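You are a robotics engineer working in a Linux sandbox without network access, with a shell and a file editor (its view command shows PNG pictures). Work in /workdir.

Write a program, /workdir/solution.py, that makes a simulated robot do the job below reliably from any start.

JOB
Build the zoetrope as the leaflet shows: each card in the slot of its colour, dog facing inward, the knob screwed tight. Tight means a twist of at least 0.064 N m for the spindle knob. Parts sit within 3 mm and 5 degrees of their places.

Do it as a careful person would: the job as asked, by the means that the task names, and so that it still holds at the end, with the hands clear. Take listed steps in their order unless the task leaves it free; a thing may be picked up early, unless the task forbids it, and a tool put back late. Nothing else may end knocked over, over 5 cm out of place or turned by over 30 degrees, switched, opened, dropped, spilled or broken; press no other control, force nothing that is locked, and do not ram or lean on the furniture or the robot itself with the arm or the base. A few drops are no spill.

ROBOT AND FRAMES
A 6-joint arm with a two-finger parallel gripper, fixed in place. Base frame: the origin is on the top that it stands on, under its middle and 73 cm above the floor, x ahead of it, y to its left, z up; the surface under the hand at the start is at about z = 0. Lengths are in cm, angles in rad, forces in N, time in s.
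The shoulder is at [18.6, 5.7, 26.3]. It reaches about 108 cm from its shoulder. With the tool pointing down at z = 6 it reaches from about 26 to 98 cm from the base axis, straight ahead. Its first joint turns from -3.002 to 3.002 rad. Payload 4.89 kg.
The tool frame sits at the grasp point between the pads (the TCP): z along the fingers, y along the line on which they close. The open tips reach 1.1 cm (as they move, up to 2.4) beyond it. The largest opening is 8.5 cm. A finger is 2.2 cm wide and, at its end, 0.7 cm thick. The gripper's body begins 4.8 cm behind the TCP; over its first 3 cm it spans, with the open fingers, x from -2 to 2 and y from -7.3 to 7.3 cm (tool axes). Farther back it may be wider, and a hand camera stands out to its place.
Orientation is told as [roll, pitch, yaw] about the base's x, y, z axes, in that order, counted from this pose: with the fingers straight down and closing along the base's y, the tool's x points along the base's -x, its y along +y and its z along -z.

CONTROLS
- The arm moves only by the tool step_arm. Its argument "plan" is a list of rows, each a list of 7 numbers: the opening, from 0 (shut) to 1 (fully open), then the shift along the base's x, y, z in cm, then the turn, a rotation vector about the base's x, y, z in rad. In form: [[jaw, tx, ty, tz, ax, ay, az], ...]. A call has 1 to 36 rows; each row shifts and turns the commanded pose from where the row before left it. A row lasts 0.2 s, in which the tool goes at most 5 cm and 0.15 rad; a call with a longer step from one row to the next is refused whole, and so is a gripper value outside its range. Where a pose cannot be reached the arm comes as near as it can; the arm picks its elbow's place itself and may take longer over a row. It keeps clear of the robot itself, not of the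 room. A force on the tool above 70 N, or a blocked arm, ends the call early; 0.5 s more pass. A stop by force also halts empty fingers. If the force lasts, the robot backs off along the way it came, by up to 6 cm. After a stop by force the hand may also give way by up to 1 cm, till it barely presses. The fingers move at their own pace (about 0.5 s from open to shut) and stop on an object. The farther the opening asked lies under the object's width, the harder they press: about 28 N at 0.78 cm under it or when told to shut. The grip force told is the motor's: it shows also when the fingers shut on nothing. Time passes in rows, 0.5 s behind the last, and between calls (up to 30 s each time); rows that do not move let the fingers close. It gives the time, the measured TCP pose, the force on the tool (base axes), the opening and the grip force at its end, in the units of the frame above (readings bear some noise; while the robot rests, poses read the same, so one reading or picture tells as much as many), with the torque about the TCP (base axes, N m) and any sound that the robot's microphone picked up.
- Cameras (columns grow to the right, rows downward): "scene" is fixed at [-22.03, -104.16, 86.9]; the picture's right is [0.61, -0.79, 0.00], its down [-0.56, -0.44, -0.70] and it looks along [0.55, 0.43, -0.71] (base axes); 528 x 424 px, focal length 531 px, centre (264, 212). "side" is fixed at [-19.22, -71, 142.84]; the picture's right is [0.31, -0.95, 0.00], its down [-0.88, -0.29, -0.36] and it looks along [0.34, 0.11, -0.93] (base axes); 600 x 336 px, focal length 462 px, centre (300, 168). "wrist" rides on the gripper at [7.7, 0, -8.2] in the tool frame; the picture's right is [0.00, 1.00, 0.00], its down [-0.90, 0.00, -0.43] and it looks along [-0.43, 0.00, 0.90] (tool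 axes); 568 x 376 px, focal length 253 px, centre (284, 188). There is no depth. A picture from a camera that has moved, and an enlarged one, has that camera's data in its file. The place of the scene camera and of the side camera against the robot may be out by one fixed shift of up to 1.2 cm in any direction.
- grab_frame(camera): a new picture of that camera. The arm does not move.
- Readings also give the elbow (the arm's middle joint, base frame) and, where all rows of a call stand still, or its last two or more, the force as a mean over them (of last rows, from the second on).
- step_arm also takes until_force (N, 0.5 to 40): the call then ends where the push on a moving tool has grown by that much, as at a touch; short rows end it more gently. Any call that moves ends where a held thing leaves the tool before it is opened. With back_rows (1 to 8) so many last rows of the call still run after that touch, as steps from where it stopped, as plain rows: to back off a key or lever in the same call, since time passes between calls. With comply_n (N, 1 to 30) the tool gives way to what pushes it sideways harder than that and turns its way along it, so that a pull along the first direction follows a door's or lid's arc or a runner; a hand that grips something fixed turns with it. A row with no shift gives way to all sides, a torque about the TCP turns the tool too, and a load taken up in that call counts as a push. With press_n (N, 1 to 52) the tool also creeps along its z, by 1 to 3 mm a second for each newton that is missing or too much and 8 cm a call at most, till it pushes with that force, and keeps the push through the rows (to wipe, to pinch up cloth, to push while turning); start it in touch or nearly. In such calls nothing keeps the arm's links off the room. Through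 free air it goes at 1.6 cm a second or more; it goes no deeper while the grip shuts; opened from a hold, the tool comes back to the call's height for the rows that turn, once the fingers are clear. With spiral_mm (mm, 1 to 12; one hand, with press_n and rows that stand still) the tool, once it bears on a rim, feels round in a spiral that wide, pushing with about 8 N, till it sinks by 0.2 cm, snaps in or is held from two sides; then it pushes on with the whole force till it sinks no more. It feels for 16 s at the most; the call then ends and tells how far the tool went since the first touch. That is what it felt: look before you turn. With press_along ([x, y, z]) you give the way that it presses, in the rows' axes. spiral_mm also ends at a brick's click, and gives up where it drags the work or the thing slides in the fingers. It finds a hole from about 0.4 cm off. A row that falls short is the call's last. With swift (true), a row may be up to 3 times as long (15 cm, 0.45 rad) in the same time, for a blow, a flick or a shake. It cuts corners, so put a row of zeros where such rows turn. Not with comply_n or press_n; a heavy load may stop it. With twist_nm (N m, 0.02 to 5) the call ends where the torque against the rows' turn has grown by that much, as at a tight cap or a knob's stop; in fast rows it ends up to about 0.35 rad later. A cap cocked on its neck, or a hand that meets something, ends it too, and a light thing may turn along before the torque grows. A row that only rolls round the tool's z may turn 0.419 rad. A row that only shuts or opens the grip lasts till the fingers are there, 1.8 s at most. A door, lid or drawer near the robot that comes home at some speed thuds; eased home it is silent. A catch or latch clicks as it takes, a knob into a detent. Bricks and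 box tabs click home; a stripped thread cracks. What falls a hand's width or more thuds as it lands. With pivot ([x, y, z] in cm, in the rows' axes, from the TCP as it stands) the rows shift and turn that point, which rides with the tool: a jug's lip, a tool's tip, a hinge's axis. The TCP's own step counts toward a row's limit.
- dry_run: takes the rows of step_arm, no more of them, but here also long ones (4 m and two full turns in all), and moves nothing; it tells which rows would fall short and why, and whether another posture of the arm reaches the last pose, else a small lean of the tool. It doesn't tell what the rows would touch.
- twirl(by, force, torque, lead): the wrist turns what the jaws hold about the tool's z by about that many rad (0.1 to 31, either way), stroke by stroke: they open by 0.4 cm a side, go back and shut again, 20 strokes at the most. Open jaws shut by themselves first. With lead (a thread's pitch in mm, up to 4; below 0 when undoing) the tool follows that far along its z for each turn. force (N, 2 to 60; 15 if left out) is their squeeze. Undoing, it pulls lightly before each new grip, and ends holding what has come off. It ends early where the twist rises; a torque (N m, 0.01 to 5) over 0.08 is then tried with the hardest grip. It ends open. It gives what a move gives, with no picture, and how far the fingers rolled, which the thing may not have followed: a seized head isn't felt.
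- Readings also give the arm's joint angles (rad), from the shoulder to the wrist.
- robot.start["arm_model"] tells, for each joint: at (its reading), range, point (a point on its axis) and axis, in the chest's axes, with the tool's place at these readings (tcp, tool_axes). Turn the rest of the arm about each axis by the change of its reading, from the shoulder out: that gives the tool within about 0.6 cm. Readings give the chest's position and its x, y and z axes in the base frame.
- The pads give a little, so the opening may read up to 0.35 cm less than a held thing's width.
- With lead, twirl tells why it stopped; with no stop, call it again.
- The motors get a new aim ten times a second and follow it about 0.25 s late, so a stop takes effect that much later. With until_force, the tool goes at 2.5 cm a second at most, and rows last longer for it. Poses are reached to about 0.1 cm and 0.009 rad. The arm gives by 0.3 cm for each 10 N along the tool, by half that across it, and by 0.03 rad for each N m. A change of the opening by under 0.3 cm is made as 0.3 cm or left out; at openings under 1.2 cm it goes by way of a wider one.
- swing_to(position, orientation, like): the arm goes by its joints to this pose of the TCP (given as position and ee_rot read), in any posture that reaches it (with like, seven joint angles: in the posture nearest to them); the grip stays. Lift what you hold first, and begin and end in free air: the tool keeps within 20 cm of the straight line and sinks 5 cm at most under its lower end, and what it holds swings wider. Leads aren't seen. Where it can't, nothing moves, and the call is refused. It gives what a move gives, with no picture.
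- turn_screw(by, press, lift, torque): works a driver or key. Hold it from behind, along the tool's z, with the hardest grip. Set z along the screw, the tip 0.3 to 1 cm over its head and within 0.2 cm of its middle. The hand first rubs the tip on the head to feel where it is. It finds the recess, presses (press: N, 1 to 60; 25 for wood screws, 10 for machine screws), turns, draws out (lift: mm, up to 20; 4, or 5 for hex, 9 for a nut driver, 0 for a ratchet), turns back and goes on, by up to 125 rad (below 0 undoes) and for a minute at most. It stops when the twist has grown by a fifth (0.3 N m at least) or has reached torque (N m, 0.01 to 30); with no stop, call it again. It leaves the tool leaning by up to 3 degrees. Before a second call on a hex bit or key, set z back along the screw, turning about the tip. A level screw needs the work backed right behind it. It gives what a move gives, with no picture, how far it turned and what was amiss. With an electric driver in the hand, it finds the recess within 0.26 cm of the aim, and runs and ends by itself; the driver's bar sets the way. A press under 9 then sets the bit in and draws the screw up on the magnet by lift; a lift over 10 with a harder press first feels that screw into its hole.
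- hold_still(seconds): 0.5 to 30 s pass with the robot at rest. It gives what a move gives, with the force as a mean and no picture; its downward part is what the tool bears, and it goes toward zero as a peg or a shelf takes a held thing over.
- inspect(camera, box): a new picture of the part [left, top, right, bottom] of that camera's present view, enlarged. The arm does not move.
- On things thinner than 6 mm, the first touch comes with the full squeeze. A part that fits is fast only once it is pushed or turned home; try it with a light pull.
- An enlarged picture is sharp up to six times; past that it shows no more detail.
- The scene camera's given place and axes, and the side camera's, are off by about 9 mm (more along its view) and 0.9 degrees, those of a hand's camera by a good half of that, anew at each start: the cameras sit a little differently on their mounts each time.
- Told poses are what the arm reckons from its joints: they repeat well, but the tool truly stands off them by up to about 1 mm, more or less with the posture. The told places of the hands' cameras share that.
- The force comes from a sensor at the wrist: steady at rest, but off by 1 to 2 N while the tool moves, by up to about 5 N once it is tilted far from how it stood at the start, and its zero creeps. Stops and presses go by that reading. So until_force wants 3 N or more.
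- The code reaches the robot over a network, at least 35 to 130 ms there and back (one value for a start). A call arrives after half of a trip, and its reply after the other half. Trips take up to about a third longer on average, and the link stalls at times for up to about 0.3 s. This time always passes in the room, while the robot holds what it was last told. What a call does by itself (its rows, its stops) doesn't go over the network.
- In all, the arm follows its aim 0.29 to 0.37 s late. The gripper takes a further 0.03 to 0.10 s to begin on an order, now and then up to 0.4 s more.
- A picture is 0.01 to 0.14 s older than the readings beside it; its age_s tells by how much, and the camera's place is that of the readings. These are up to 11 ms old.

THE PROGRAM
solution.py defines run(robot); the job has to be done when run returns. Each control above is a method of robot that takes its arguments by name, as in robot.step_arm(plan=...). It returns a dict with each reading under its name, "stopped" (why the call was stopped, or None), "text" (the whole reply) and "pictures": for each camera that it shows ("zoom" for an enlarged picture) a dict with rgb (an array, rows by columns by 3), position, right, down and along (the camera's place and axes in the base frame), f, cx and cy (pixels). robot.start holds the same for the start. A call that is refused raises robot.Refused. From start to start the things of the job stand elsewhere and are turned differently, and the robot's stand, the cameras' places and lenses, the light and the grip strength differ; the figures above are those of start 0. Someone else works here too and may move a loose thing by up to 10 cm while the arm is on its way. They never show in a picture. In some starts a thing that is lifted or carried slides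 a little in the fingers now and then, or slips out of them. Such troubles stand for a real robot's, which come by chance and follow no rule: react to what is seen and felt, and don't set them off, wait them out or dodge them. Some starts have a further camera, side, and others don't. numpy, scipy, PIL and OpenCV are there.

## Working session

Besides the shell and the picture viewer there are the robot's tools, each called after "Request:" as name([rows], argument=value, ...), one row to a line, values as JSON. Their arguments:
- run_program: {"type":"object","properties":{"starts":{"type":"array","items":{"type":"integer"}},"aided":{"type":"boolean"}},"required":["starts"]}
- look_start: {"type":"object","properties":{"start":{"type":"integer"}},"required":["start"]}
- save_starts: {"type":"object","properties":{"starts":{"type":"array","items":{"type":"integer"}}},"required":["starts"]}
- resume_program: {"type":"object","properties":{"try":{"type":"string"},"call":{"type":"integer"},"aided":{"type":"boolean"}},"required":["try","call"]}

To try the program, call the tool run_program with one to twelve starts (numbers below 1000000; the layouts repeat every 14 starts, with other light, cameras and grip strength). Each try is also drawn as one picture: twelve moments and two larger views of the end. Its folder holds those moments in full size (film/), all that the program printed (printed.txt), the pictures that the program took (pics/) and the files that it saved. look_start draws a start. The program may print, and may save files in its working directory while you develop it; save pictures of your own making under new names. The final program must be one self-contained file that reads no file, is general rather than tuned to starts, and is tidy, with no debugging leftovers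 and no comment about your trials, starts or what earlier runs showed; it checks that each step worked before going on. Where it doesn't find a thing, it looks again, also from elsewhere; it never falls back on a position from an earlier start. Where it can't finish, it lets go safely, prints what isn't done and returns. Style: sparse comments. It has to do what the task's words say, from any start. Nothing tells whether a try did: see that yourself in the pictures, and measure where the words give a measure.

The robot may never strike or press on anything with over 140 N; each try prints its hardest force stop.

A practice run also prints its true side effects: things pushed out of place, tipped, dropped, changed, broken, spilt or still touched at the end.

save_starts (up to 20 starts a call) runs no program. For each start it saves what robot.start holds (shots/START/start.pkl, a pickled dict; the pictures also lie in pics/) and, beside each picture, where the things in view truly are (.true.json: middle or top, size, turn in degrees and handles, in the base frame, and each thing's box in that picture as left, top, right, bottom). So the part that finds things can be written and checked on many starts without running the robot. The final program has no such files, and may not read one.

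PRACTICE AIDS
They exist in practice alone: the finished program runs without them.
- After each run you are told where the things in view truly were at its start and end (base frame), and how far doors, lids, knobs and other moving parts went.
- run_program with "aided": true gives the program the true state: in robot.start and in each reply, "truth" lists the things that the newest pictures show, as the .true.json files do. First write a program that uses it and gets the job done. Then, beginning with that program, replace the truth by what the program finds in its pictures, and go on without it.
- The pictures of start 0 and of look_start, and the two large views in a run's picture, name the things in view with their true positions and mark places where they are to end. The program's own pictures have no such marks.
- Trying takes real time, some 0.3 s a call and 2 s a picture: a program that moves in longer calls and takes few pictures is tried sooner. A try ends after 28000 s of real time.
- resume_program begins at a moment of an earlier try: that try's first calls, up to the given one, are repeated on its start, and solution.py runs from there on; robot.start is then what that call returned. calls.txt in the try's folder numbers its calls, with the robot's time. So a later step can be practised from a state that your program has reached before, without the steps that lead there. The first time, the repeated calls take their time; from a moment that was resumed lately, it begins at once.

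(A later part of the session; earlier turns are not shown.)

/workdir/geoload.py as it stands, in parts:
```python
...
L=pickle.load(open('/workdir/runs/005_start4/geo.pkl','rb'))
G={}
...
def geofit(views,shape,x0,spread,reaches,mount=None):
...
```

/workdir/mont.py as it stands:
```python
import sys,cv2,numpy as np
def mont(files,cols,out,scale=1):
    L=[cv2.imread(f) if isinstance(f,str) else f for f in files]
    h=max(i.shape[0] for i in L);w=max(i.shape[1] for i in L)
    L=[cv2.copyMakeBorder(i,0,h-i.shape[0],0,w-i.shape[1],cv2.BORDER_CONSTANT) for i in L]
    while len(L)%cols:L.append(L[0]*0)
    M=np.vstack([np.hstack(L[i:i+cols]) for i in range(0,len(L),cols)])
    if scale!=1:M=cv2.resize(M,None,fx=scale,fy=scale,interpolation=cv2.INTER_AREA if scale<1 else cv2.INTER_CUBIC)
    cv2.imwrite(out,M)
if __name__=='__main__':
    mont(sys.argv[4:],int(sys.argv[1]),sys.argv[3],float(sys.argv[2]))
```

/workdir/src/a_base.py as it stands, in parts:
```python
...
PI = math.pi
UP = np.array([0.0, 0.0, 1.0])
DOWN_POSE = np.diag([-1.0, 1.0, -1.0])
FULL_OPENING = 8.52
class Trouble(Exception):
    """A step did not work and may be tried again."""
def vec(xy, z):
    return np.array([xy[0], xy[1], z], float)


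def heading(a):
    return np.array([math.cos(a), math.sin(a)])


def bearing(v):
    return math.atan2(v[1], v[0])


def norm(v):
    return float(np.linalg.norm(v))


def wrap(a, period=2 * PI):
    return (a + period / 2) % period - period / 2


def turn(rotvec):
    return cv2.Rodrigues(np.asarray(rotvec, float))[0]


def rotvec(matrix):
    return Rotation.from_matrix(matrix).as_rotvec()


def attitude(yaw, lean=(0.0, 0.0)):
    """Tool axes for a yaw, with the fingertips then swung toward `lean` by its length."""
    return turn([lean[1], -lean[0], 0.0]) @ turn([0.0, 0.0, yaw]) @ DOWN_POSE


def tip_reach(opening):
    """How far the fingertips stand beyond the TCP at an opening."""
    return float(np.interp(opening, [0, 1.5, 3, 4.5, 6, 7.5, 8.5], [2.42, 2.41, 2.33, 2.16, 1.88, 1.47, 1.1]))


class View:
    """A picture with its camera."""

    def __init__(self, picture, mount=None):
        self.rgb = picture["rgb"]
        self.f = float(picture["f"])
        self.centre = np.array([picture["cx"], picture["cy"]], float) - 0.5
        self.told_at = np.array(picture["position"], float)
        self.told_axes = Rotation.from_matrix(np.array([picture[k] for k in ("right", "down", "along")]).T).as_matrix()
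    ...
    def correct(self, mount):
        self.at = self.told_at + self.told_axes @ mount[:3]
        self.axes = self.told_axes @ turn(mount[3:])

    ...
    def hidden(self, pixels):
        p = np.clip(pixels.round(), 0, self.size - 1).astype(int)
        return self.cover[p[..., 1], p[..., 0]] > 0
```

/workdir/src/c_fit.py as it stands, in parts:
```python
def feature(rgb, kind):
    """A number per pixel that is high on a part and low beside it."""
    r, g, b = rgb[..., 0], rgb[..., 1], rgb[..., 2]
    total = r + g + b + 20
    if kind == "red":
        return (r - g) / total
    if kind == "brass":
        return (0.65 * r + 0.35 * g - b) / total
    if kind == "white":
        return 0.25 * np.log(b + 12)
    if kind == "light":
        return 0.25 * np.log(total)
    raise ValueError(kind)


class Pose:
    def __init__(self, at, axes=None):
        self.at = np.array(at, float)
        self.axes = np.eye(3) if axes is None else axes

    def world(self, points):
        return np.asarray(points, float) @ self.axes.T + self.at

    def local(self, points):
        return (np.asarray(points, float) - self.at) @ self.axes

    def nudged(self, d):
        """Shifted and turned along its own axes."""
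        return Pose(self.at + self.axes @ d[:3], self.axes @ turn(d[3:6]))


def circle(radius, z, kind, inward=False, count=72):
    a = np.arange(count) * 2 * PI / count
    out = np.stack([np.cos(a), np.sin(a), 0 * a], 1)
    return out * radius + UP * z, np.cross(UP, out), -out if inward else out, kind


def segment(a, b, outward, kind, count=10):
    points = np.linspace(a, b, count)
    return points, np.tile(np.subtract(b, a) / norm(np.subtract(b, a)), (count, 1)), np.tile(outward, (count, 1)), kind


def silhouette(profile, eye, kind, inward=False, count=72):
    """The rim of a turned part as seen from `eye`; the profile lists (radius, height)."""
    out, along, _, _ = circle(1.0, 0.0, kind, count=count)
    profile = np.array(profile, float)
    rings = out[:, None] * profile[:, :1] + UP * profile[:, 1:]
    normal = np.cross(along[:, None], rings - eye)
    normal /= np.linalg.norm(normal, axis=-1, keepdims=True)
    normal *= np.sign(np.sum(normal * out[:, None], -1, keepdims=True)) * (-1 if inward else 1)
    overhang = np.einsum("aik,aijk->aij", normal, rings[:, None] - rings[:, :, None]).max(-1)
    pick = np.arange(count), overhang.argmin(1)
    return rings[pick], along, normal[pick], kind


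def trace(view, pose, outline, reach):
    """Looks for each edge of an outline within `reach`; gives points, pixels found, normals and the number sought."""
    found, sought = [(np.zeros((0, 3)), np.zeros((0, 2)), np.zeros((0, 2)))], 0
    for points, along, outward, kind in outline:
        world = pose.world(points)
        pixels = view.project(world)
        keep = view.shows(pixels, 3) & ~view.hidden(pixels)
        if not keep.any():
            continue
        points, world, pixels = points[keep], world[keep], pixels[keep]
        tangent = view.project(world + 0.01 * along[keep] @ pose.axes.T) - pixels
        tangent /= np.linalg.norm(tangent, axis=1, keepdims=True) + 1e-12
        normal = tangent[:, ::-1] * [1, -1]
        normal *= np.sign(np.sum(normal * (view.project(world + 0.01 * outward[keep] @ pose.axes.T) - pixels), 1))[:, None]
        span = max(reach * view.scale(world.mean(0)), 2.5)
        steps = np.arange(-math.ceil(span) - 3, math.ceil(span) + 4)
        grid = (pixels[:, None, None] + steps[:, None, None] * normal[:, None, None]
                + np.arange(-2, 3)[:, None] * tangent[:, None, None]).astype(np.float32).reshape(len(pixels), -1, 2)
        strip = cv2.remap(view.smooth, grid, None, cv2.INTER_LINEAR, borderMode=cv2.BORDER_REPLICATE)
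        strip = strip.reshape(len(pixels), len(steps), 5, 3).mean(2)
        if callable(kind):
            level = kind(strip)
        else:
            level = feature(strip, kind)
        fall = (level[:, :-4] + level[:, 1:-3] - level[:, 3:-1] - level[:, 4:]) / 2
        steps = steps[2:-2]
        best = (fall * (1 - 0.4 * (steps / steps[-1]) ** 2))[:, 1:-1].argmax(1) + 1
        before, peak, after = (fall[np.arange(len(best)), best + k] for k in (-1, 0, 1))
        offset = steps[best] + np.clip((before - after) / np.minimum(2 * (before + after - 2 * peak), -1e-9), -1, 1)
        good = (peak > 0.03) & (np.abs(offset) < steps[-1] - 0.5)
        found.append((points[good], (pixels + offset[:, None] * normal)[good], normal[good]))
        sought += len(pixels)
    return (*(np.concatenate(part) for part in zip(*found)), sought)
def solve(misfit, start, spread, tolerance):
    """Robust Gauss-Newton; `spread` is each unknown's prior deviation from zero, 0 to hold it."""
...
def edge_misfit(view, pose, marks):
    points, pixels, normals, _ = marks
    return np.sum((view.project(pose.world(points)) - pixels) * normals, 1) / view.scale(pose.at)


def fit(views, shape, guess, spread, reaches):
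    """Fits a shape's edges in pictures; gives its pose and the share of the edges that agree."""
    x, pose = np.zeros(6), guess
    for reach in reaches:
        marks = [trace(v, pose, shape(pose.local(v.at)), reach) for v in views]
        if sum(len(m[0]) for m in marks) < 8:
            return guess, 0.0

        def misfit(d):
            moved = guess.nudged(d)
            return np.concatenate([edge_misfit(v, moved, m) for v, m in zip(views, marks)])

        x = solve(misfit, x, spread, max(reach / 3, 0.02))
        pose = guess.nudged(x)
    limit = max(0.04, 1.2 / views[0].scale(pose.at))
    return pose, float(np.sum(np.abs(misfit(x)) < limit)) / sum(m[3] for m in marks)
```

```bash
cd /workdir; python3 - <<'E'
from geoload import *
for tag,p,r in L[::3]:
    v=View(p); R=Rotation.from_euler('xyz',r['ee_rot']).as_matrix()@DOWN_POSE
    d=v.told_at-r['position']
    print(tag[:6],np.array(r['position']),round(r['ee_rot'][2],2),R.T@d, d-R@[7.7,0,-8.2], Rotation.from_matrix(R.T@v.told_axes).as_euler('xyz',degrees=True))
E
```

```text
foot [ 56.82 -14.67  18.05] 1.86 [ 7.548  0.032 -8.095] [-0.074  0.137 -0.105] [-25.649  -0.095  90.097]
spindl [ 56.77 -14.63  11.98] 1.86 [ 7.53  -0.015 -8.14 ] [-0.034  0.167 -0.06 ] [-25.533  -0.075  90.022]
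foot [ 56.79 -14.67  12.07] 0.67 [ 7.628  0.17  -8.106] [-0.048  0.179 -0.095] [-25.587   0.068  89.999]
spindl [ 56.75 -14.64  18.14] -0.54 [ 7.79   0.117 -8.119] [-0.017  0.147 -0.081] [-25.488   0.111  89.907]
foot [ 56.74 -14.63  18.21] -1.74 [ 7.827 -0.045 -8.13 ] [-0.023  0.133 -0.07 ] [-25.35    0.053  89.848]
spindl [ 56.77 -14.67  12.14] -1.74 [ 7.86  -0.036 -8.154] [-0.01   0.164 -0.045] [-25.451   0.055  90.034]
foot [ 56.79 -14.64  12.21] -2.94 [ 7.696 -0.164 -8.135] [-0.037  0.16  -0.065] [-25.359  -0.046  89.968]
spindl [ 52.45 -12.07  12.2 ] -0.54 [ 7.748  0.109 -8.143] [ 0.044  0.101 -0.072] [-25.37    0.153  89.98 ]
bearin [ 71.98 -11.2    5.17] -0.37 [ 7.772  0.166 -8.14 ] [-0.007  0.18  -0.06 ] [-25.438   0.171  89.956]
bearin [ 69.21 -10.08   7.21] -0.38 [ 7.787  0.093 -8.158] [-0.014  0.106 -0.082] [-25.459   0.157  89.982]
spindl [50.12 10.45  6.17] -1.26 [ 7.851  0.013 -8.144] [-0.033  0.148 -0.055] [-25.456   0.092  89.982]
nylon  [ 56.91 -37.16   7.15] 0.35 [ 7.646  0.172 -8.139] [-0.009  0.18  -0.06 ] [-25.504   0.028  89.936]
rim ri [23.68 15.44 14.45] 0.11 [ 7.678  0.171 -8.094] [ 0.003  0.173 -0.105] [-25.52    0.094  89.942]
rim ri [23.36 15.55 17.65] 0.11 [ 7.673  0.122 -8.122] [ 0.018  0.124 -0.076] [-25.464   0.09   89.91 ]
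table [ 85.87 -42.51   9.98] 2.26 [ 7.559 -0.072 -8.115] [-0.019  0.144 -0.104] [-25.592  -0.138  89.983]
hub [ 84.13 -41.58  13.92] 1.36 [ 7.551  0.041 -8.182] [-0.006  0.151 -0.033] [-25.544  -0.099  89.964]
table [ 83.06 -41.25  13.94] 0.59 [ 7.629  0.142 -8.152] [-0.008  0.152 -0.065] [-25.635   0.075  89.995]
card [40.69 -1.73 13.93] 0.77 [ 7.607  0.145 -8.115] [-0.034  0.169 -0.085] [-25.628   0.064  89.972]
finger [40.67 -1.75 17.97] 1.96 [ 7.553 -0.047 -8.135] [-0.013  0.154 -0.065] [-25.619  -0.053  89.905]
finger [40.66 -1.74 17.96] 1.97 [ 7.57  -0.078 -8.135] [ 0.021  0.15  -0.065] [-25.615   0.012  89.932]
```

```bash
cd /workdir; python3 - <<'E'
from geoload import *
A=Rotation.from_euler('xyz',[-25.5,0,90],degrees=True).as_matrix()
for src in ('cam','tcp'):
  if src=='tcp':
    for vs in G.values():
        for v in vs:
            R=Rotation.from_euler('xyz',v.reply['ee_rot']).as_matrix()@DOWN_POSE
            v.told_at=v.reply['position']+R@[7.7,0,-8.2]; v.told_axes=R@A
  foot=lambda eye,g:[silhouette([(g[0],g[1]),(g[2],g[3])],eye,'red')]
  x,p=geofit(G['foot'],foot,[0]*6+[56.7,-14.7,0,0,6.3,0,6.4,1.05],[.5]*3+[.01]*3+[1,1,0,0,.1,0,.1,.5],[1.2,.6,.3,.15,.1])
  print(src,x); M=x[:6]; g=x[10:]
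  for v in G['foot']:
    v.correct(M)
    p,q=fit([v],lambda e:foot(e,g),Pose(x[6:9]),[1,1,1,0,0,0],[.2,.1]); print('   ',p.at-x[6:9],q)
  for name,c,kind,g in (('nylon washer',[56.8,-37.2,0],'white',[1.3,2.1,1.3,2.4]),('bearing collar',[71.9,-11.2,0],'brass',[1.2,0,1.2,1.8]),('spindle knob',[50,10.5,0],'brass',[1.5,1.1,1.5,2.1]),('rim ring',[23.7,15.5,0],'red',[8.1,0,8.1,1.3])):
    sh=lambda eye,g:[silhouette([(g[0],g[1]),(g[2],g[3])],eye,kind)]
    x,p=geofit(G[name],sh,[*M,*c,0,*g],[0]*6+[1,1,0,0,.1,.3,.1,.3],[.4,.2,.1,.06]);print(name,x[6:])
E
```

```text
mad 0.009843434492693228 inl 0.9512195121951219 861 864
cam [ -0.441  -0.052   0.559  -0.      0.001  -0.     56.664 -14.494   0.      0.      6.208   0.      6.365   1.256]
    [0.007 0.014 0.011] 1.0
    [ 0.007 -0.008  0.003] 1.0
    [-0.019  0.003  0.037] 1.0
    [-0.006 -0.01   0.008] 1.0
    [-0.01   0.009  0.006] 1.0
    [ 0.015 -0.02  -0.02 ] 1.0
    [ 0.002  0.015 -0.005] 1.0
    [-0.004 -0.012 -0.004] 1.0
    [-0.009  0.003 -0.03 ] 1.0
    [ 0.001 -0.019 -0.008] 1.0
    [ 0.073 -0.049 -0.066] 0.8888888888888888
    [-0.019 -0.025  0.039] 0.875
mad 0.011672312108523533 inl 0.8745644599303136 287 288
nylon washer [ 56.815 -37.039   0.      0.      1.245   2.173   1.305   2.61 ]
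mad 0.009910447301351663 inl 0.9138576779026217 267 288
bearing collar [ 71.92  -11.029   0.      0.      1.152   0.098   1.195   1.999]
mad 0.010036395341276897 inl 0.8283582089552238 268 288
spindle knob [50.036 10.695  0.     0.     1.448  1.277  1.479  2.378]
mad 0.009414561966351116 inl 0.9409722222222222 288 288
rim ring [23.742 15.697  0.     0.     8.092  0.012  8.09   1.311]
mad 0.011229023815958653 inl 0.9489559164733179 862 864
tcp [ -0.437  -0.083   0.577  -0.001   0.001   0.004  56.674 -14.693   0.      0.      6.199   0.      6.373   1.284]
    [ 0.01  -0.01   0.003] 1.0
    [-0.003 -0.003 -0.011] 1.0
    [0.003 0.006 0.012] 1.0
    [ 0.013 -0.015  0.008] 1.0
    [-0.015  0.022  0.004] 1.0
    [0.025 0.002 0.013] 1.0
    [-0.016  0.02   0.01 ] 1.0
    [-0.001  0.008 -0.015] 1.0
    [-0.014 -0.01   0.005] 1.0
    [-0.012 -0.015  0.008] 1.0
    [ 0.045 -0.012 -0.029] 0.875
    [-0.003 -0.02   0.012] 0.8611111111111112
mad 0.01441576460946964 inl 0.8576388888888888 288 288
nylon washer [ 56.827 -37.234   0.      0.      1.232   2.146   1.312   2.61 ]
mad 0.012607552808112576 inl 0.8680555555555556 288 288
bearing collar [ 71.94  -11.245   0.      0.      1.164   0.138   1.221   1.952]
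mad 0.010781897080096239 inl 0.8571428571428571 259 288
spindle knob [50.057 10.517  0.     0.     1.313  0.689  1.486  2.377]
mad 0.010028038858305452 inl 1.0 288 288
rim ring [23.733 15.513  0.     0.     8.08   0.005  8.085  1.383]
```

```bash
cd /workdir; python3 - <<'E'
s=open('src/a_base.py').read()
i=s.index('class View:')
s=s[:i]+'''class Pose:
    def __init__(self, at, axes=None):
        self.at = np.array(at, float)
        self.axes = np.eye(3) if axes is None else axes

    def world(self, points):
        return np.asarray(points, float) @ self.axes.T + self.at

    def local(self, points):
        return (np.asarray(points, float) - self.at) @ self.axes

    def __mul__(self, other):
        return Pose(self.world(other.at), self.axes @ other.axes)

    def inverse(self):
        return Pose(-self.at @ self.axes, self.axes.T)

    def nudged(self, d):
        """Shifted and turned along its own axes."""
        return self * Pose(d[:3], turn(d[3:6]))

    @property
    def yaw(self):
        return bearing(self.axes[:, 0])


def standing(xy, z=0.0, yaw=0.0):
    return Pose(vec(xy, z), turn(UP * yaw))


class View:
    """A picture with its camera."""

    def __init__(self, picture):
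        self.rgb = picture["rgb"]
        self.f = float(picture["f"])
        self.centre = np.array([picture["cx"], picture["cy"]], float) - 0.5
        axes = Rotation.from_matrix(np.array([picture[k] for k in ("right", "down", "along")]).T).as_matrix()
        self.eye = Pose(picture["position"], axes)
        self.tool = None
        self.size = np.array(self.rgb.shape[1::-1])
        self.smooth = cv2.GaussianBlur(self.rgb.astype(np.float32), (0, 0), 0.8)
        self.cover = np.zeros(self.rgb.shape[:2], np.uint8)

    def project(self, points):
        q = self.eye.local(points)
        return self.centre + self.f * q[..., :2] / np.maximum(q[..., 2:], 1e-3)

    def on_level(self, pixels, z):
        q = (np.asarray(pixels, float) - self.centre) / self.f
        ray = np.concatenate([q, np.ones_like(q[..., :1])], -1) @ self.eye.axes.T
        return self.eye.at + ray * (z - self.eye.at[2]) / np.minimum(ray[..., 2:], -1e-3)

    def scale(self, point):
        """Pixels per cm at a point."""
        return self.f / max(self.eye.local(point)[2], 1e-3)

    def block(self, corners):
        """Marks a convex body as standing in the way."""
        hull = cv2.convexHull(np.clip(self.project(corners), -2e4, 2e4).round().astype(np.int32))
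        cv2.fillConvexPoly(self.cover, hull, 1)

    def shows(self, pixels, margin=1):
        p = np.clip(pixels.round(), 0, self.size - 1).astype(int)
        inside = np.all((pixels >= margin) & (pixels <= self.size - 1 - margin), -1)
        return inside & (self.cover[p[..., 1], p[..., 0]] == 0)

    def sample(self, pixels):
        grid = np.asarray(pixels, np.float32).reshape(len(pixels), -1, 2)
        colours = cv2.remap(self.smooth, grid, None, cv2.INTER_LINEAR, borderMode=cv2.BORDER_REPLICATE)
        return colours.reshape(*np.shape(pixels)[:-1], 3)
'''
open('src/a_base.py','w').write(s)
s=open('src/c_fit.py').read()
i=s.index('class Pose:');j=s.index('def circle')
s=s[:i]+s[j:]
s=s.replace("keep = view.shows(pixels, 3) & ~view.hidden(pixels)","keep = view.shows(pixels, 3)")
s=s.replace('''        grid = (pixels[:, None, None] + steps[:, None, None] * normal[:, None, None]
                + np.arange(-2, 3)[:, None] * tangent[:, None, None]).astype(np.float32).reshape(len(pixels), -1, 2)
        strip = cv2.remap(view.smooth, grid, None, cv2.INTER_LINEAR, borderMode=cv2.BORDER_REPLICATE)
        strip = strip.reshape(len(pixels), len(steps), 5, 3).mean(2)
        if callable(kind):
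            level = kind(strip)
        else:
            level = feature(strip, kind)
''','''        strip = view.sample(pixels[:, None, None] + steps[:, None, None] * normal[:, None, None]
                            + np.arange(-2, 3)[:, None] * tangent[:, None, None]).mean(2)
        level = feature(strip, kind)
''')
s=s.replace("pose.local(v.at)","pose.local(v.eye.at)")
s=s.replace('''    raise ValueError(kind)
''','''    half = rgb.shape[1] // 2
    inner, outer = np.median(rgb[:, :half], (0, 1)), np.median(rgb[:, half:], (0, 1))
    return rgb @ (inner - outer) / (norm(inner - outer) + 1e-6) / (inner + outer).sum() * 2
''')
open('src/c_fit.py','w').write(s)
E
cat > geoload.py <<'E'
import pickle,sys
for f in ('a_base','c_fit'): exec(open(f'/workdir/src/{f}.py').read())
from mont import mont
np.set_printoptions(precision=3,suppress=True,linewidth=150)
L=pickle.load(open('/workdir/runs/005_start4/geo.pkl','rb'))
NOM=Pose([7.7,0,-8.2],Rotation.from_euler('xyz',[-25.5,0,90],degrees=True).as_matrix())
G={}
for tag,p,r in L:
    v=View(p); v.reply=r; v.tool=Pose(r['position'],Rotation.from_euler('xyz',r['ee_rot']).as_matrix()@DOWN_POSE); G.setdefault(tag,[]).append(v)
def correct(v,m): v.eye=v.tool*NOM.nudged(m)
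def draw(v,pose,outline,im=None):
    im=np.clip(v.rgb[...,::-1]*1.5,0,255).astype(np.uint8).copy() if im is None else im
    for o in outline:
        for p in v.project(pose.world(o[0])): cv2.circle(im,tuple((p*16).round().astype(int).tolist()),12,(255,255,0),-1,cv2.LINE_AA,4)
    return im
def geofit(views,shape,x0,spread,reaches,mount=None):
    x=np.array(x0,float);x0=x.copy()
    def pose(x): return Pose(x[6:9],turn([0,0,x[9]]))
    for reach in reaches:
        M=[]
        for v in views:
            correct(v,x[:6]); eye=pose(x).local(v.eye.at)
            o=shape(eye,x[10:]); allp=np.concatenate([k[0] for k in o])
            m=trace(v,pose(x),o,reach)
            idx=np.array([np.argmin(np.abs(allp-p).sum(1)) for p in m[0]],int)
            M.append((eye,idx,m))
        def mis(d):
            y=x0+d;R=[]
            for v,(eye,idx,m) in zip(views,M):
                correct(v,y[:6]); P=np.concatenate([k[0] for k in shape(eye,y[10:])])[idx]
                R.append(edge_misfit(v,pose(y),(P,*m[1:])))
            return np.concatenate(R)
        x=x0+solve(mis,x-x0,spread,max(reach/3,.02))
    r=mis(x-x0)
    print('mad %.4f inl %.2f'%(np.median(abs(r)),np.mean(abs(r)<.04)),len(r),sum(m[2][3] for m in M))
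    return x,pose(x)
def ortho(v,c,z,half,px,yaw=0):
    g=np.linspace(-half,half,int(2*half*px)+1); X,Y=np.meshgrid(g,-g)
    return np.clip(v.sample(v.project(standing(c,z,yaw).world(np.stack([X,Y,0*X],-1))))[...,::-1]*1.6,0,255).astype(np.uint8)
E
python3 - <<'E'
from geoload import *
foot=lambda eye,g:[silhouette([(g[0],g[1]),(g[2],g[3])],eye,'red')]
for dz in (0.1,0.15,0.2,0.25):
    M=np.array([-.437,-.083-.43*dz,.577+.9*dz,-.001,.001,.004])
    print('dz',dz)
    x,p=geofit(G['foot'],foot,[*M,56.7,-14.7,0,0,6.3,0.1,6.4,1.05],[0]*6+[1,1,0,0,.1,.1,.1,.5],[.3,.15,.1]);print(x[6:])
    for name,c,kind,g in (('nylon washer',[56.8,-37.2,0],'white',[1.3,2.1,1.3,2.4]),('bearing collar',[71.9,-11.2,0],'brass',[1.2,0,1.2,1.8]),('spindle knob',[50,10.5,0],'brass',[1.5,1.0,1.5,2.1])):
        sh=lambda eye,g:[silhouette([(g[0],g[1]),(g[2],g[3])],eye,kind)]
        x,p=geofit(G[name],sh,[*M,*c,0,*g],[0]*6+[1,1,0,0,.1,.3,.1,.3],[.4,.2,.1,.06]);print(name,x[6:])
M=np.array([-.437,-.083-.43*.18,.577+.9*.18,-.001,.001,.004])
for v in G['table']+G['hub']: correct(v,M)
mont([ortho(G['table'][1],[89.4,-44.3],z,8.5,40,np.radians(-74)) for z in (.6,1.8)],2,'/tmp/a.png')
E
```

```text
dz 0.1
mad 0.0139 inl 0.95 861 864
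[ 56.676 -14.695   0.      0.      6.287   0.186   6.361   1.231]
mad 0.0115 inl 0.99 288 288
nylon washer [ 56.825 -37.235   0.      0.      1.271   2.146   1.314   2.508]
mad 0.0089 inl 0.95 288 288
bearing collar [ 71.936 -11.236   0.      0.      1.182   0.116   1.207   1.902]
mad 0.0123 inl 0.87 260 288
spindle knob [50.056 10.51   0.     0.     1.332  0.665  1.48   2.307]
dz 0.15
mad 0.0142 inl 0.93 862 864
[ 56.677 -14.696   0.      0.      6.29    0.191   6.36    1.185]
mad 0.0072 inl 1.00 288 288
nylon washer [ 56.826 -37.234   0.      0.      1.288   2.14    1.31    2.469]
mad 0.0073 inl 0.92 288 288
bearing collar [ 71.936 -11.231   0.      0.      1.192   0.1     1.198   1.875]
mad 0.0133 inl 0.88 260 288
spindle knob [50.056 10.512  0.     0.     1.344  0.649  1.481  2.255]
dz 0.2
mad 0.0146 inl 0.91 862 864
[ 56.677 -14.696   0.      0.      6.29    0.191   6.36    1.136]
mad 0.0045 inl 1.00 288 288
nylon washer [ 56.825 -37.234   0.      0.      1.3     2.127   1.303   2.441]
mad 0.0084 inl 0.92 287 288
bearing collar [ 71.936 -11.231   0.      0.      1.202   0.084   1.19    1.847]
mad 0.0131 inl 0.85 259 288
spindle knob [50.056 10.513  0.     0.     1.353  0.622  1.482  2.203]
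dz 0.25
mad 0.0146 inl 0.89 862 864
[ 56.677 -14.696   0.      0.      6.29    0.193   6.36    1.084]
mad 0.0059 inl 0.99 288 288
nylon washer [ 56.823 -37.235   0.      0.      1.308   2.11    1.295   2.414]
mad 0.0117 inl 0.91 286 288
bearing collar [ 71.935 -11.233   0.      0.      1.217   0.073   1.183   1.818]
mad 0.0122 inl 0.83 258 288
spindle knob [50.056 10.513  0.     0.     1.335  0.515  1.479  2.161]
```

View /tmp/a.png

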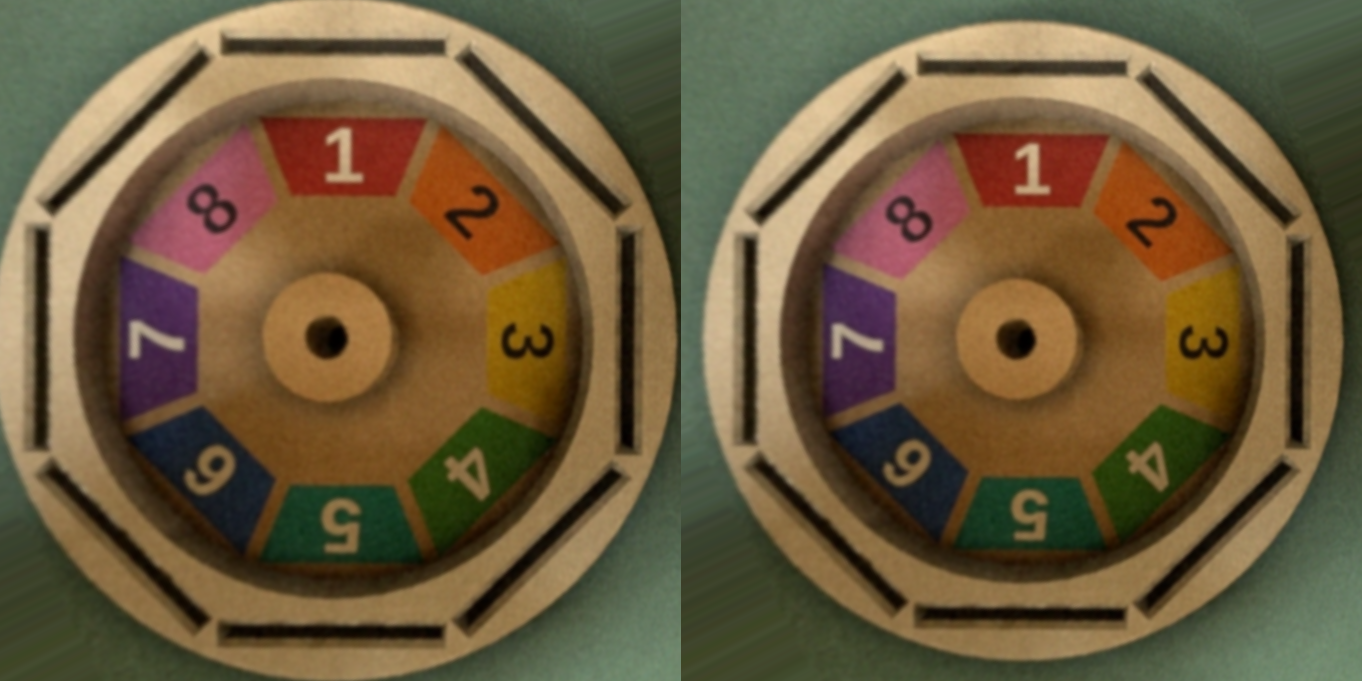

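```bash
cd /workdir; cat >> geoload.py <<'E'
M=np.array([-.437,-.083-.43*.22,.577+.9*.22,-.001,.001,.004])
for vs in G.values():
    for v in vs: correct(v,M)
E
python3 - <<'E'
from geoload import *
T=G['table']; c=[89.4,-44.3,0,np.radians(-74+90)]
def sectors(eye,g):
    o=[]
    for k in range(8):
        P=standing((0,0),g[1],-k*PI/4); t=math.tan(PI/8)
        def seg(a,b,out,n): o.append(segment(P.world(a),P.world(b),P.axes@out,'step',n))
        seg([g[0],-1.1,0],[g[0],1.1,0],[-1,0,0],8)
        for s in(-1,1): seg([3.8,s*(3.8*t-g[2]),0],[5,s*(5*t-g[2]),0],[0,s,0],5)
    return o
x,p=geofit(T,sectors,[*M,*c,3.6,.6,.12],[0]*6+[1,1,0,.1,.2,.3,.1],[.15,.1,.08]);print(x[6:]); c=x[6:10]
def slots(eye,g):
    o=[]
    for k in range(8):
        P=standing((0,0),g[1],-k*PI/4)
        for s in(-1,1): o.append(segment(P.world([g[0]+s*g[2],-2.2,0]),P.world([g[0]+s*g[2],2.2,0]),P.axes@[-s,0,0],'light',8))
        for s in(-1,1): o.append(segment(P.world([g[0]-.05,s*g[3],0]),P.world([g[0]+.05,s*g[3],0]),P.axes@[0,-s,0],'light',2))
    return o
x,p=geofit(T,slots,[*M,*c,6.8,1.8,.18,2.55],[0]*6+[1,1,0,.1,.2,.3,.1,.1],[.15,.1,.08]);print('slots',x[6:])
x,p=geofit(T,lambda e,g:[silhouette([(g[0],g[1]),(g[2],g[3])],e,'red')],[*M,*c,7.9,0,7.9,2],[0]*6+[1,1,0,0,0,0,.1,.3],[.3,.15,.1,.08]);print('outer',x[6:])
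x,p=geofit(T,lambda e,g:[circle(g[0],g[1],'light',True)],[*M,*c,6,2],[0]*6+[1,1,0,0,.2,.3],[.3,.15,.1,.08]);print('inner',x[6:])
x,p=geofit(G['hub'],lambda e,g:[circle(g[0],g[1],'light'),circle(g[2],g[1],'light',True)],[*M,*c,1.4,2.8,.45],[0]*6+[1,1,0,0,.2,.3,.1],[.15,.1,.08]);print('hub',x[6:])
x,p=geofit(G['rim ring'],lambda e,g:[silhouette([(g[0],g[1]),(g[2],g[3])],e,'red',True)],[*M,23.73,15.5,0,0,6.3,.9,6.3,1.3],[0]*6+[1,1,0,0,.2,.5,.2,.1],[.3,.15,.1,.08]);print('ring inner',x[6:])
x,p=geofit(G['nylon washer'],lambda e,g:[circle(g[0],g[1],'white',True)],[*M,56.825,-37.23,0,0,.48,2.4],[0]*6+[1,1,0,0,.2,.1],[.1,.08]);print('washer hole',x[6:])
# side elevations
def elev(v,c,half,z0,z1,px):
    d=v.eye.at[:2]-c[:2]; d/=norm(d); side=np.array([-d[1],d[0],0])
    X,Z=np.meshgrid(np.arange(-half,half,1/px),np.arange(z1,z0,-1/px))
    im=np.clip(v.sample(v.project(vec(c,0)+X[...,None]*side+Z[...,None]*UP))[...,::-1]*1.8,0,255).astype(np.uint8).copy()
    for z in np.arange(math.ceil(z0*2)/2,z1,.5):
        y=int((z1-z)*px); cv2.line(im,(0,y),(im.shape[1],y),(255,255,0),1); cv2.putText(im,'%.1f'%z,(0,y-2),0,.4,(255,255,255))
    return im
mont([elev(G['spindle'][10],np.array([56.677,-14.696]),1,6,9,140),elev(G['foot'][10],np.array([56.677,-14.696]),2,0,4,100),elev(G['spindle knob'][3],np.array([50.056,10.513]),1.8,-.5,3.5,110),np.clip(G['fingers'][3].rgb[...,::-1]*2.,0,255).astype(np.uint8)],4,'/tmp/a.png')
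E
```

```text
mad 0.0098 inl 0.98 719 720
[ 89.429 -44.362   0.      0.274   3.597   0.664   0.199]
mad 0.0161 inl 0.85 800 800
slots [ 89.427 -44.362   0.      0.275   6.781   1.896   0.138   2.519]
mad 0.0111 inl 0.95 360 360
outer [ 89.426 -44.367   0.      0.274   7.9     0.      7.942   1.974]
mad 0.0097 inl 0.97 360 360
inner [ 89.442 -44.368   0.      0.274   5.954   2.048]
mad 0.0160 inl 0.69 651 720
hub [ 89.438 -44.359   0.      0.274   1.406   2.798   0.427]
mad 0.0155 inl 0.85 288 288
ring inner [23.748 15.523  0.     0.     6.313  0.741  6.245  1.238]
mad 0.0082 inl 0.98 288 288
washer hole [ 56.82  -37.235   0.      0.      0.424   2.377]
```

View /tmp/a.png

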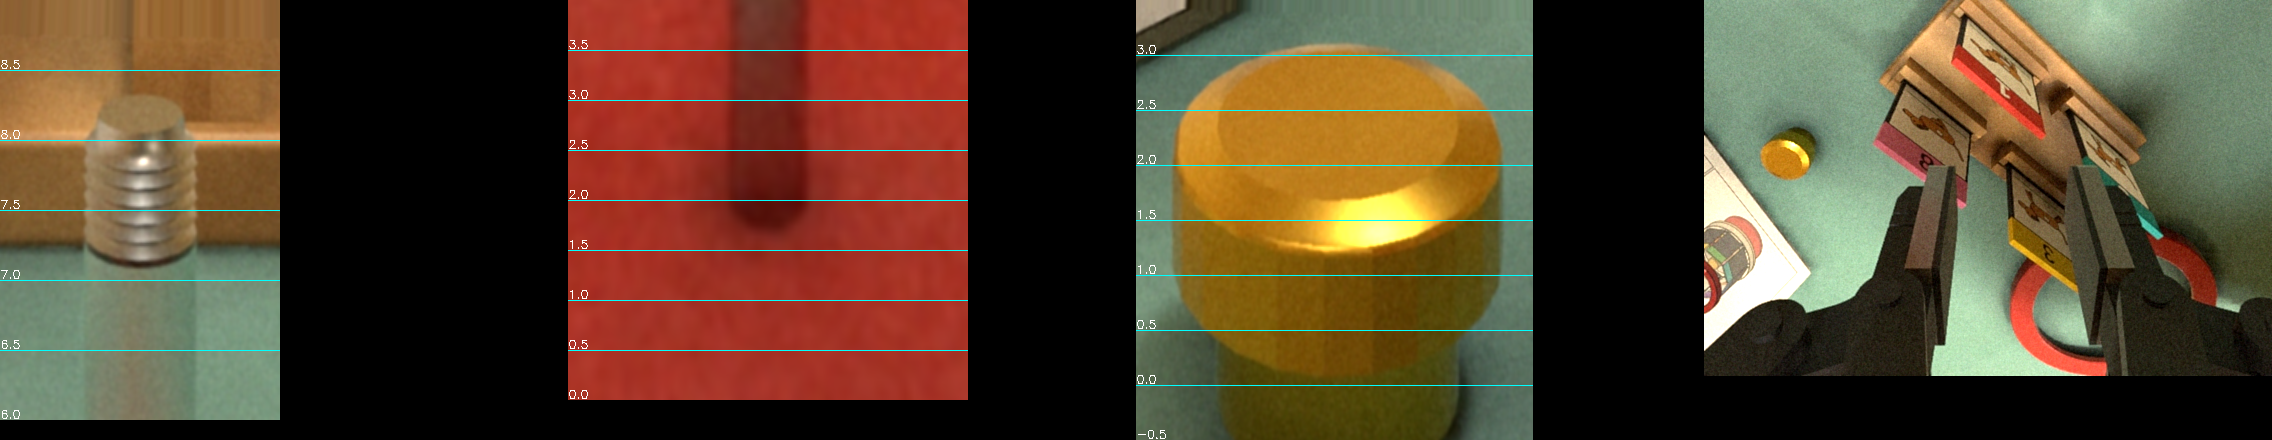

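```bash
cd /workdir; cat > src/b_arm.py <<'E'


def box(x, y, z):
    return np.array([[a, b, c] for a in x for b in y for c in z], float)


def drum(radius, z0, z1):
    return np.array([vec(radius * heading(a), z) for a in np.arange(16) * PI / 8 for z in (z0, z1)])


def finger_bodies(opening):
    """Convex pieces, in tool axes, that enclose the two fingers."""
    tip, gap = tip_reach(opening), opening / 2
    pad = box((-1.2, 1.2), (gap - 0.05, gap + 0.85), (tip + 0.08, tip - 3.9))
    joint = np.vstack([box((-0.9, 0.9), (gap + 0.5, gap + 1.5), (tip - 0.8,)),
                       box((-1.5, 1.5), (gap + 0.2, gap + 2.6), (tip - 4.0,))])
    link = np.vstack([box((-2.0, 2.0), (gap - 0.1, gap + 3.2), (tip - 4.0,)), box((-2.1, 2.1), (0.0, 7.4), (-6.0,))])
    return [body * [1, side, 1] for body in (pad, joint, link) for side in (1, -1)]


class Arm:
    """Motion and pictures."""

    def __init__(self, robot):
        self.robot = robot
        model = robot.start["arm_model"]
        self.axis = np.array(model["point"][0][:2]) + robot.start["chest position"][:2]
        self.offset = abs(float((np.array(model["tcp"]) - model["point"][0]) @ model["axis"][1]))
        self.roll_limit = min(np.abs(model["range"][-1])) - 0.1
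        self.opening = FULL_OPENING
        self.aim = Pose([0.0, 0.0, -100.0])
        self.note(robot.start)
        self.lens = View(robot.start["pictures"]["wrist"])
        self.mount = self.tool.inverse() * self.lens.eye

    def note(self, reply):
        self.reply = reply
        self.tool = Pose(reply["position"], Rotation.from_euler("xyz", reply["ee_rot"]).as_matrix() @ DOWN_POSE)
        self.width = reply["width"]
        self.force = np.array(reply["wrist_force"], float)
        astray = norm(self.tool.at - self.aim.at) > 0.13 or norm(rotvec(self.tool.axes @ self.aim.axes.T)) > 0.008
        if astray or reply["stopped"]:
            self.aim = self.tool
        return reply

    def posture(self):
        """The aimed yaw, unwrapped by the wrist joint, and lean."""
        yaw, lean = yaw_and_lean(self.aim.axes)
        joints = self.reply["joint angles"]
        rough = joints[0] - joints[-1]
        return rough + wrap(yaw - rough), lean

    def mid_yaw(self, xy):
        """The yaw at which the wrist joint is in the middle of its range."""
        d = np.asarray(xy[:2]) - self.axis
        return bearing(d) - math.asin(min(1.0, self.offset / norm(d)))

    def roll(self, xy, yaw):
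        return wrap(yaw - self.mid_yaw(xy))

    def radius(self, xy):
        return norm(np.asarray(xy[:2]) - self.axis)

    def outward(self, xy):
        return (np.asarray(xy[:2]) - self.axis) / self.radius(xy)

    def follow(self, poses, **options):
        """Runs through tool poses; tells whether the last one was reached unhindered."""
        for i in range(0, len(poses), 36):
            plan = []
            for pose in poses[i:i + 36]:
                shift, spin = pose.at - self.aim.at, rotvec(pose.axes @ self.aim.axes.T)
                plan.append([self.opening / FULL_OPENING, *map(float, shift), *map(float, spin)])
                self.aim = pose
            self.note(self.robot.step_arm(plan=plan, **options))
            if self.reply["stopped"] or norm(self.tool.at - pose.at) > 0.8:
                return False
        return norm(rotvec(self.tool.axes @ pose.axes.T)) < 0.05

    def path(self, goal, step):
        """Poses to a goal, within the wrist's range and round the robot's column."""
        yaw0, lean0 = self.posture()
        yaw, lean = yaw_and_lean(goal.axes)
        limit = self.roll_limit + 0.04
        yaw = self.mid_yaw(goal.at) + float(np.clip(self.roll(goal.at, yaw), -limit, limit))
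        roll0, roll = yaw0 - self.mid_yaw(self.aim.at), yaw - self.mid_yaw(goal.at)
        nearest = min(self.radius(self.aim.at), self.radius(goal.at), 34.0)
        for n in range(1, 400):
            poses = [self.aim]
            for t in np.arange(1, n + 1) / n:
                p = self.aim.at + (goal.at - self.aim.at) * t
                p[:2] = self.axis + self.outward(p) * max(self.radius(p), nearest)
                poses.append(Pose(p, attitude(self.mid_yaw(p) + roll0 + (roll - roll0) * t, lean0 + (lean - lean0) * t)))
            if abs(roll - roll0) < 0.2 * n and all(norm(b.at - a.at) <= step and np.trace(b.axes @ a.axes.T) > 2.982
                                                   for a, b in zip(poses, poses[1:])):
                break
        return poses[1:]

    def move(self, goal, step=4.0, **options):
        poses = self.path(goal, step)
        return self.follow(poses + poses[-1:], **options)

    def go(self, goal, step=4.0):
        if not self.move(goal, step):
            raise Trouble(f"the arm did not get to {np.round(goal.at, 1)} ({self.reply['stopped'] or 'out of reach'})")

    def trim(self, goal):
        """Creeps up on a pose through the play of the joints."""
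        self.go(goal, 2.0)
        for _ in range(5):
            error, twist = goal.at - self.tool.at, rotvec(goal.axes @ self.tool.axes.T)
            if norm(error[:2]) < 0.04 and abs(error[2]) < 0.08 and norm(twist) < 0.005:
                break
            self.follow([Pose(self.aim.at + 0.7 * error, turn(0.7 * twist) @ self.aim.axes)] * 2)

    def shift(self, d, step=2.0, **options):
        n = max(1, math.ceil(norm(d) / step))
        return self.follow([Pose(self.aim.at + np.array(d) * k / n, self.aim.axes) for k in range(1, n + 1)], **options)

    def sink(self, z, step=0.5, force=5.0):
        """Lowers the TCP to a height; tells whether nothing was met."""
        return self.shift(UP * (z - self.tool.at[2]), step, until_force=force)

    def rise(self, z, step=3.0):
        return self.tool.at[2] >= z - 0.1 or self.shift(UP * (z - self.tool.at[2]), step)

    def jaws(self, opening):
        self.opening = float(np.clip(opening, 0, FULL_OPENING))
        self.follow([self.aim] * 3)
        return self.width

    def look(self, points=None):
        """A wrist picture, enlarged onto the given points, with the fingers masked."""
        lens = self.lens
        lens.eye = self.tool * self.mount
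        half = lens.size / 2
        if points is not None:
            pixels = np.clip(lens.project(points), 0, lens.size)
            low, high = pixels.min(0), pixels.max(0)
            half = half * np.clip(((high - low) / lens.size).max(), 1 / 6, 1)
        if half[0] > 0.47 * lens.size[0]:
            view = View(self.robot.grab_frame(camera="wrist")["pictures"]["wrist"])
        else:
            middle = np.clip((low + high) / 2, half, lens.size - half)
            frame = [int(round(v)) for v in (*(middle - half), *(middle + half))]
            view = View(self.robot.inspect(camera="wrist", box=frame)["pictures"]["zoom"])
        view.tool, view.eye = self.tool, lens.eye
        for body in finger_bodies(self.width):
            view.block(self.tool.world(body))
        return view
E
python3 - <<'E'
s=open('/workdir/src/a_base.py').read()
s=s.replace('''def tip_reach(''','''def yaw_and_lean(axes):
    z = axes[:, 2]
    lean = z[:2] / max(norm(z[:2]), 1e-9) * math.atan2(norm(z[:2]), -z[2])
    return bearing(-(turn([-lean[1], lean[0], 0.0]) @ axes)[:, 0]), lean


def tip_reach(''')
open('/workdir/src/a_base.py','w').write(s)
E
cat > src/d_parts.py <<'E'


SPINDLE_TOP = 8.2
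THREAD_PITCH_MM = 1.25
SLOT_RADIUS, SLOT_FLOOR, SLOT_TOP = 6.79, 0.6, 2.0
CARD_HALF, CARD_THICK, CARD_TALL, CARD_BAND = 2.5, 0.3, 7.8, 1.3


def foot_shape(eye):
    return [silhouette([(6.29, 0.15), (6.36, 1.1)], eye, "red")]


def collar_shape(eye):
    return [silhouette([(1.2, 0.03), (1.2, 1.8)], eye, "brass")]


def knob_shape(eye):
    return [silhouette([(1.1, 0.03), (1.48, 1.0), (1.48, 2.1), (1.1, 2.4)], eye, "brass")]


def washer_shape(eye):
    return [silhouette([(1.3, 0.0), (1.3, 0.3)], eye, "white"), circle(0.43, 0.26, "white", True, 24)]


def ring_shape(eye):
    return [silhouette([(8.09, 0.0), (8.09, 1.3)], eye, "red"), silhouette([(6.31, 0.72), (6.26, 1.24)], eye, "red", True)]


def sector(k):
    return standing((0, 0), 0.62, -k * PI / 4)


def sector_shape(eye):
    edges, slope = [], math.tan(PI / 8)
    for k in range(8):
        s = sector(k)
        edges.append(segment(s.world([3.6, -1.1, 0]), s.world([3.6, 1.1, 0]), -s.axes[:, 0], "step", 8))
        for side in (1, -1):
            ends = [s.world([x, side * (x * slope - 0.2), 0]) for x in (3.8, 4.9)]
            edges.append(segment(*ends, side * s.axes[:, 1], "step", 5))
    return edges


def turntable_shape(eye):
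    return [silhouette([(7.92, 0.0), (7.93, 1.95)], eye, "red")]


def slot(k):
    """Where card k stands on the turntable; a card's y axis leaves its picture side."""
    return standing(SLOT_RADIUS * heading(-k * PI / 4), SLOT_FLOOR, PI / 2 - k * PI / 4)


def box_outline(low, high, eye, kind):
    """The edges of a box that bound it as seen from `eye`."""
    edges, bounds = [], np.array([low, high], float)
    for i in range(3):
        j, k = (i + 1) % 3, (i + 2) % 3
        for a in (0, 1):
            for b in (0, 1):
                corner, out = bounds[0].copy(), np.zeros(3)
                corner[j], corner[k], out[j], out[k] = bounds[a, j], bounds[b, k], 2 * a - 1, 2 * b - 1
                facing = (eye - corner) * out
                if facing[j] * facing[k] < 0:
                    way = np.eye(3)[i] * (bounds[1, i] - bounds[0, i])
                    normal = np.cross(way, corner - eye)
                    normal *= np.sign(normal @ out) / norm(normal)
                    inset = min(0.3, 0.12 / norm(way))
                    count = int(np.clip(norm(way) * 3, 3, 14))
                    edges.append(segment(corner + inset * way, corner + (1 - inset) * way, normal, kind, count))
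    return edges


def band_shape(eye):
    return box_outline((-CARD_HALF, -CARD_THICK / 2, CARD_TALL - CARD_BAND), (CARD_HALF, CARD_THICK / 2, CARD_TALL), eye, "step")
E
cat > src/x_phys.py <<'E'

import pickle
LOG=[]
def keep(tag,v,**k):
    LOG.append((tag,dict(rgb=v.rgb,f=v.f,cx=v.centre[0]+.5,cy=v.centre[1]+.5,position=v.eye.at,right=v.eye.axes[:,0],down=v.eye.axes[:,1],along=v.eye.axes[:,2]),(v.tool.at,v.tool.axes),k))
def run(robot):
    try: main(robot)
    finally: pickle.dump(LOG,open('log.pkl','wb'))
def main(robot):
    np.set_printoptions(precision=2,suppress=True)
    a=Arm(robot)
    T={}
    for t in robot.start['truth']: T.setdefault(t['name'],[]).append(t)
    def st(tag): print(tag,a.tool.at,'w',a.width,'F',a.force,a.reply['torque'],a.reply['stopped'],a.reply.get('sound',''))
    def P(xy,z,yaw,lean=(0,0)): return Pose(vec(xy,z),attitude(yaw,lean))
    def over(xy,z,yaw,lean=(0,0),high=16):
        a.rise(high); a.go(P(xy,max(z,high),yaw,lean)); a.go(P(xy,z,yaw,lean))
    def truth(name):
        g=robot.grab_frame(camera='scene'); print('  truth',[ (t['centre'],t['yaw'],t['tilt'],t['foot_top_z']) for t in g['truth'] if t['name']==name])
    foot=standing(T['zoetrope foot'][0]['centre'])
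    m=a.mid_yaw(foot.at); views=[]
    for dy,z in ((0,22),(1.4,12),(2.8,22),(2.8,12),(0,12),(-1.4,22),(-2.8,12),(-1.4,12)):
        a.go(P(foot.at[:2]+heading(m+dy)*2,z,m+dy)); views.append(a.look(foot.world(drum(8,0,1))))
    x=np.zeros(8); m0=a.mount
    for reach in (1.2,.6,.3,.15,.1):
        p=foot.nudged([*x[6:],0,0,0,0]); marks=[trace(v,p,foot_shape(p.local(v.eye.at)),reach) for v in views]
        def mis(x):
            for v in views: v.eye=v.tool*m0.nudged(x[:6])
            return np.concatenate([edge_misfit(v,foot.nudged([*x[6:],0,0,0,0]),k) for v,k in zip(views,marks)])
        x=solve(mis,x,[.5]*3+[.01]*3+[2,2],max(reach/3,.02)); r=mis(x)
    a.mount=m0.nudged(x[:6]); foot=foot.nudged([*x[6:],0,0,0,0]); print('cal',x*10,np.median(abs(r)),foot.at)
    # fingertip reach
    spot=foot.at[:2]-np.array([13,0])
    over(spot,5,m)
    for w in (8.52,4,2.6,0):
        a.jaws(w); a.sink(tip_reach(w)+.5); a.sink(tip_reach(w)-.6,.05,3); st('touch %.1f %.2f'%(w,tip_reach(w))); a.rise(5)
    def pick(name,i,shape,z0,r,h,tips,width,yaw=None):
        p=standing(T[name][i]['centre'],z0); yaw=a.mid_yaw(p.at) if yaw is None else yaw
        a.opening=width+2.4
        over(p.at,z0+h+6,yaw)
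        v=a.look(p.world(drum(r+.6,0,h))); keep(name,v)
        p,q=fit([v],shape,p,[1,1,0,0,0,0],[.4,.2,.1]); print(name,p.at,q)
        z=z0+tips+tip_reach(width)
        a.trim(P(p.at,z+h+1,yaw)); a.sink(z); st('down'); a.jaws(0); st('shut')
        held=a.tool.inverse()*p
        v=a.look(p.world(drum(r+.4,0,h))); keep(name+' shut',v,held=(held.at,held.axes))
        a.rise(z+2,.5); a.rise(16); st('lifted')
        return held
    def thread(name,held,seat,r,h,shape,release=True):
        nonlocal foot
        yaw=a.mid_yaw(foot.at)
        def goal(z):
            ax=attitude(yaw); return Pose(vec(foot.at,z)-ax@held.at,ax)
        a.go(Pose(vec(foot.at,16),attitude(yaw))); a.go(goal(SPINDLE_TOP+1))
        v=a.look(foot.world(drum(7.5,0,1))); keep('foot',v)
        foot,q=fit([v],foot_shape,foot,[1,1,0,0,0,0],[.4,.2,.1]); print('foot',foot.at,q)
        p=a.tool*held
        v=a.look(p.world(drum(r+.4,0,h))); keep(name+' held',v,held=(held.at,held.axes))
        p2,q=fit([v],shape,p,[.3,.3,.3,0,0,0],[.2,.1,.05]); print('inhand',p2.at-p.at,q)
        a.trim(goal(SPINDLE_TOP+.4)); st('above'); print('  err',a.tool.at-goal(SPINDLE_TOP+.4).at)
        ok=a.sink(goal(SPINDLE_TOP-.8).at[2],.1,4); st('enter')
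        if ok and release: ok=a.sink(goal(seat+.5).at[2],.4,6); st('slide')
        if ok: a.sink(goal(seat-.3).at[2],.08,4); st('seat')
        print('  bottom',(a.tool*held).at)
        if release:
            a.jaws(a.width+1.2); a.rise(16); truth(name)
    held=pick('bearing collar',0,collar_shape,0,1.2,1.8,.3,2.4); thread('bearing collar',held,2.0,1.2,1.8,collar_shape)
    held=pick('nylon washer',0,washer_shape,2.1,1.3,.3,-.25,2.6); thread('nylon washer',held,3.8,1.3,.3,washer_shape)
    # turntable
    t=T['slotted turntable'][0]; p=standing(t['centre'],0,math.radians(t['yaw']+90)); out=a.outward(p.at)
    yaw=a.mid_yaw(p.at)+2.8; lean=out*.3
    a.opening=5.5
    over(p.at[:2]-out*6,13,yaw,lean)
    v=a.look(p.world(drum(8.5,0,2))); keep('table',v)
    p,q=fit([v],turntable_shape,p,[1,1,0,0,0,0],[.4,.2,.1]); print('table',p.at,q)
    p,q=fit([v],sector_shape,p,[1,1,0,0,0,.1],[.2,.1]); print('table',p.at,q,p.yaw)
    ax=attitude(yaw,lean); g=Pose(p.world([0,0,1.3])-ax[:,2]*(tip_reach(2.8)-.2),ax)
    a.trim(Pose(g.at+UP*3,ax)); a.sink(g.at[2]); st('down'); a.jaws(0); st('shut')
    held=a.tool.inverse()*p
    a.rise(g.at[2]+2,.5); st('lift'); a.go(Pose(vec(a.tool.at[:2]-out*2,17),ax),2); st('up')
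    def goal(z): return Pose(vec(foot.at,z)-ax2@held.at,ax2)
    rot=turn(UP*(a.mid_yaw(foot.at)-a.mid_yaw(p.at))); ax2=rot@ax
    a.go(goal(13),2.5); a.go(goal(SPINDLE_TOP+1))
    q0=a.tool*held; v=a.look(q0.world(drum(6.5,0,2))); keep('table held',v,held=(held.at,held.axes))
    q1,q=fit([v],sector_shape,q0,[.3,.3,.3,.1,.1,.1],[.3,.15,.08]); print('inhand',q1.at-q0.at,np.degrees(rotvec(q1.axes@q0.axes.T)),q)
    held=a.tool.inverse()*q1; ax2=standing((0,0),0,q1.yaw).axes@held.axes.T
    a.trim(goal(SPINDLE_TOP+.4)); st('above')
    ok=a.sink(goal(SPINDLE_TOP-.8).at[2],.1,4); st('enter')
    if ok: ok=a.sink(goal(4.6).at[2],.3,8); st('slide')
    if ok: a.sink(goal(3.8).at[2],.08,4); st('seat')
    table=a.tool*held; print('  bottom',table.at)
    a.jaws(4.5); a.rise(16); truth('slotted turntable')
    held=pick('nylon washer',1,washer_shape,2.1,1.3,.3,-.25,2.6); thread('nylon washer',held,6.9,1.3,.3,washer_shape)
    held=pick('spindle knob',0,knob_shape,0,1.5,2.4,.9,3.0); thread('spindle knob',held,7.2,1.5,2.4,knob_shape,False)
    for i in range(3):
        r=a.note(robot.twirl(by=31,lead=1.25,torque=0.1)); print(r['text']); truth('spindle knob')
        if r['stopped']: break
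    a.opening=5; a.rise(20)
    v=a.look(table.world(drum(8.5,0,2))); keep('after knob',v)
E
cat src/a_base.py src/b_arm.py src/c_fit.py src/d_parts.py src/x_phys.py > solution.py
```

```text
(no output)
```

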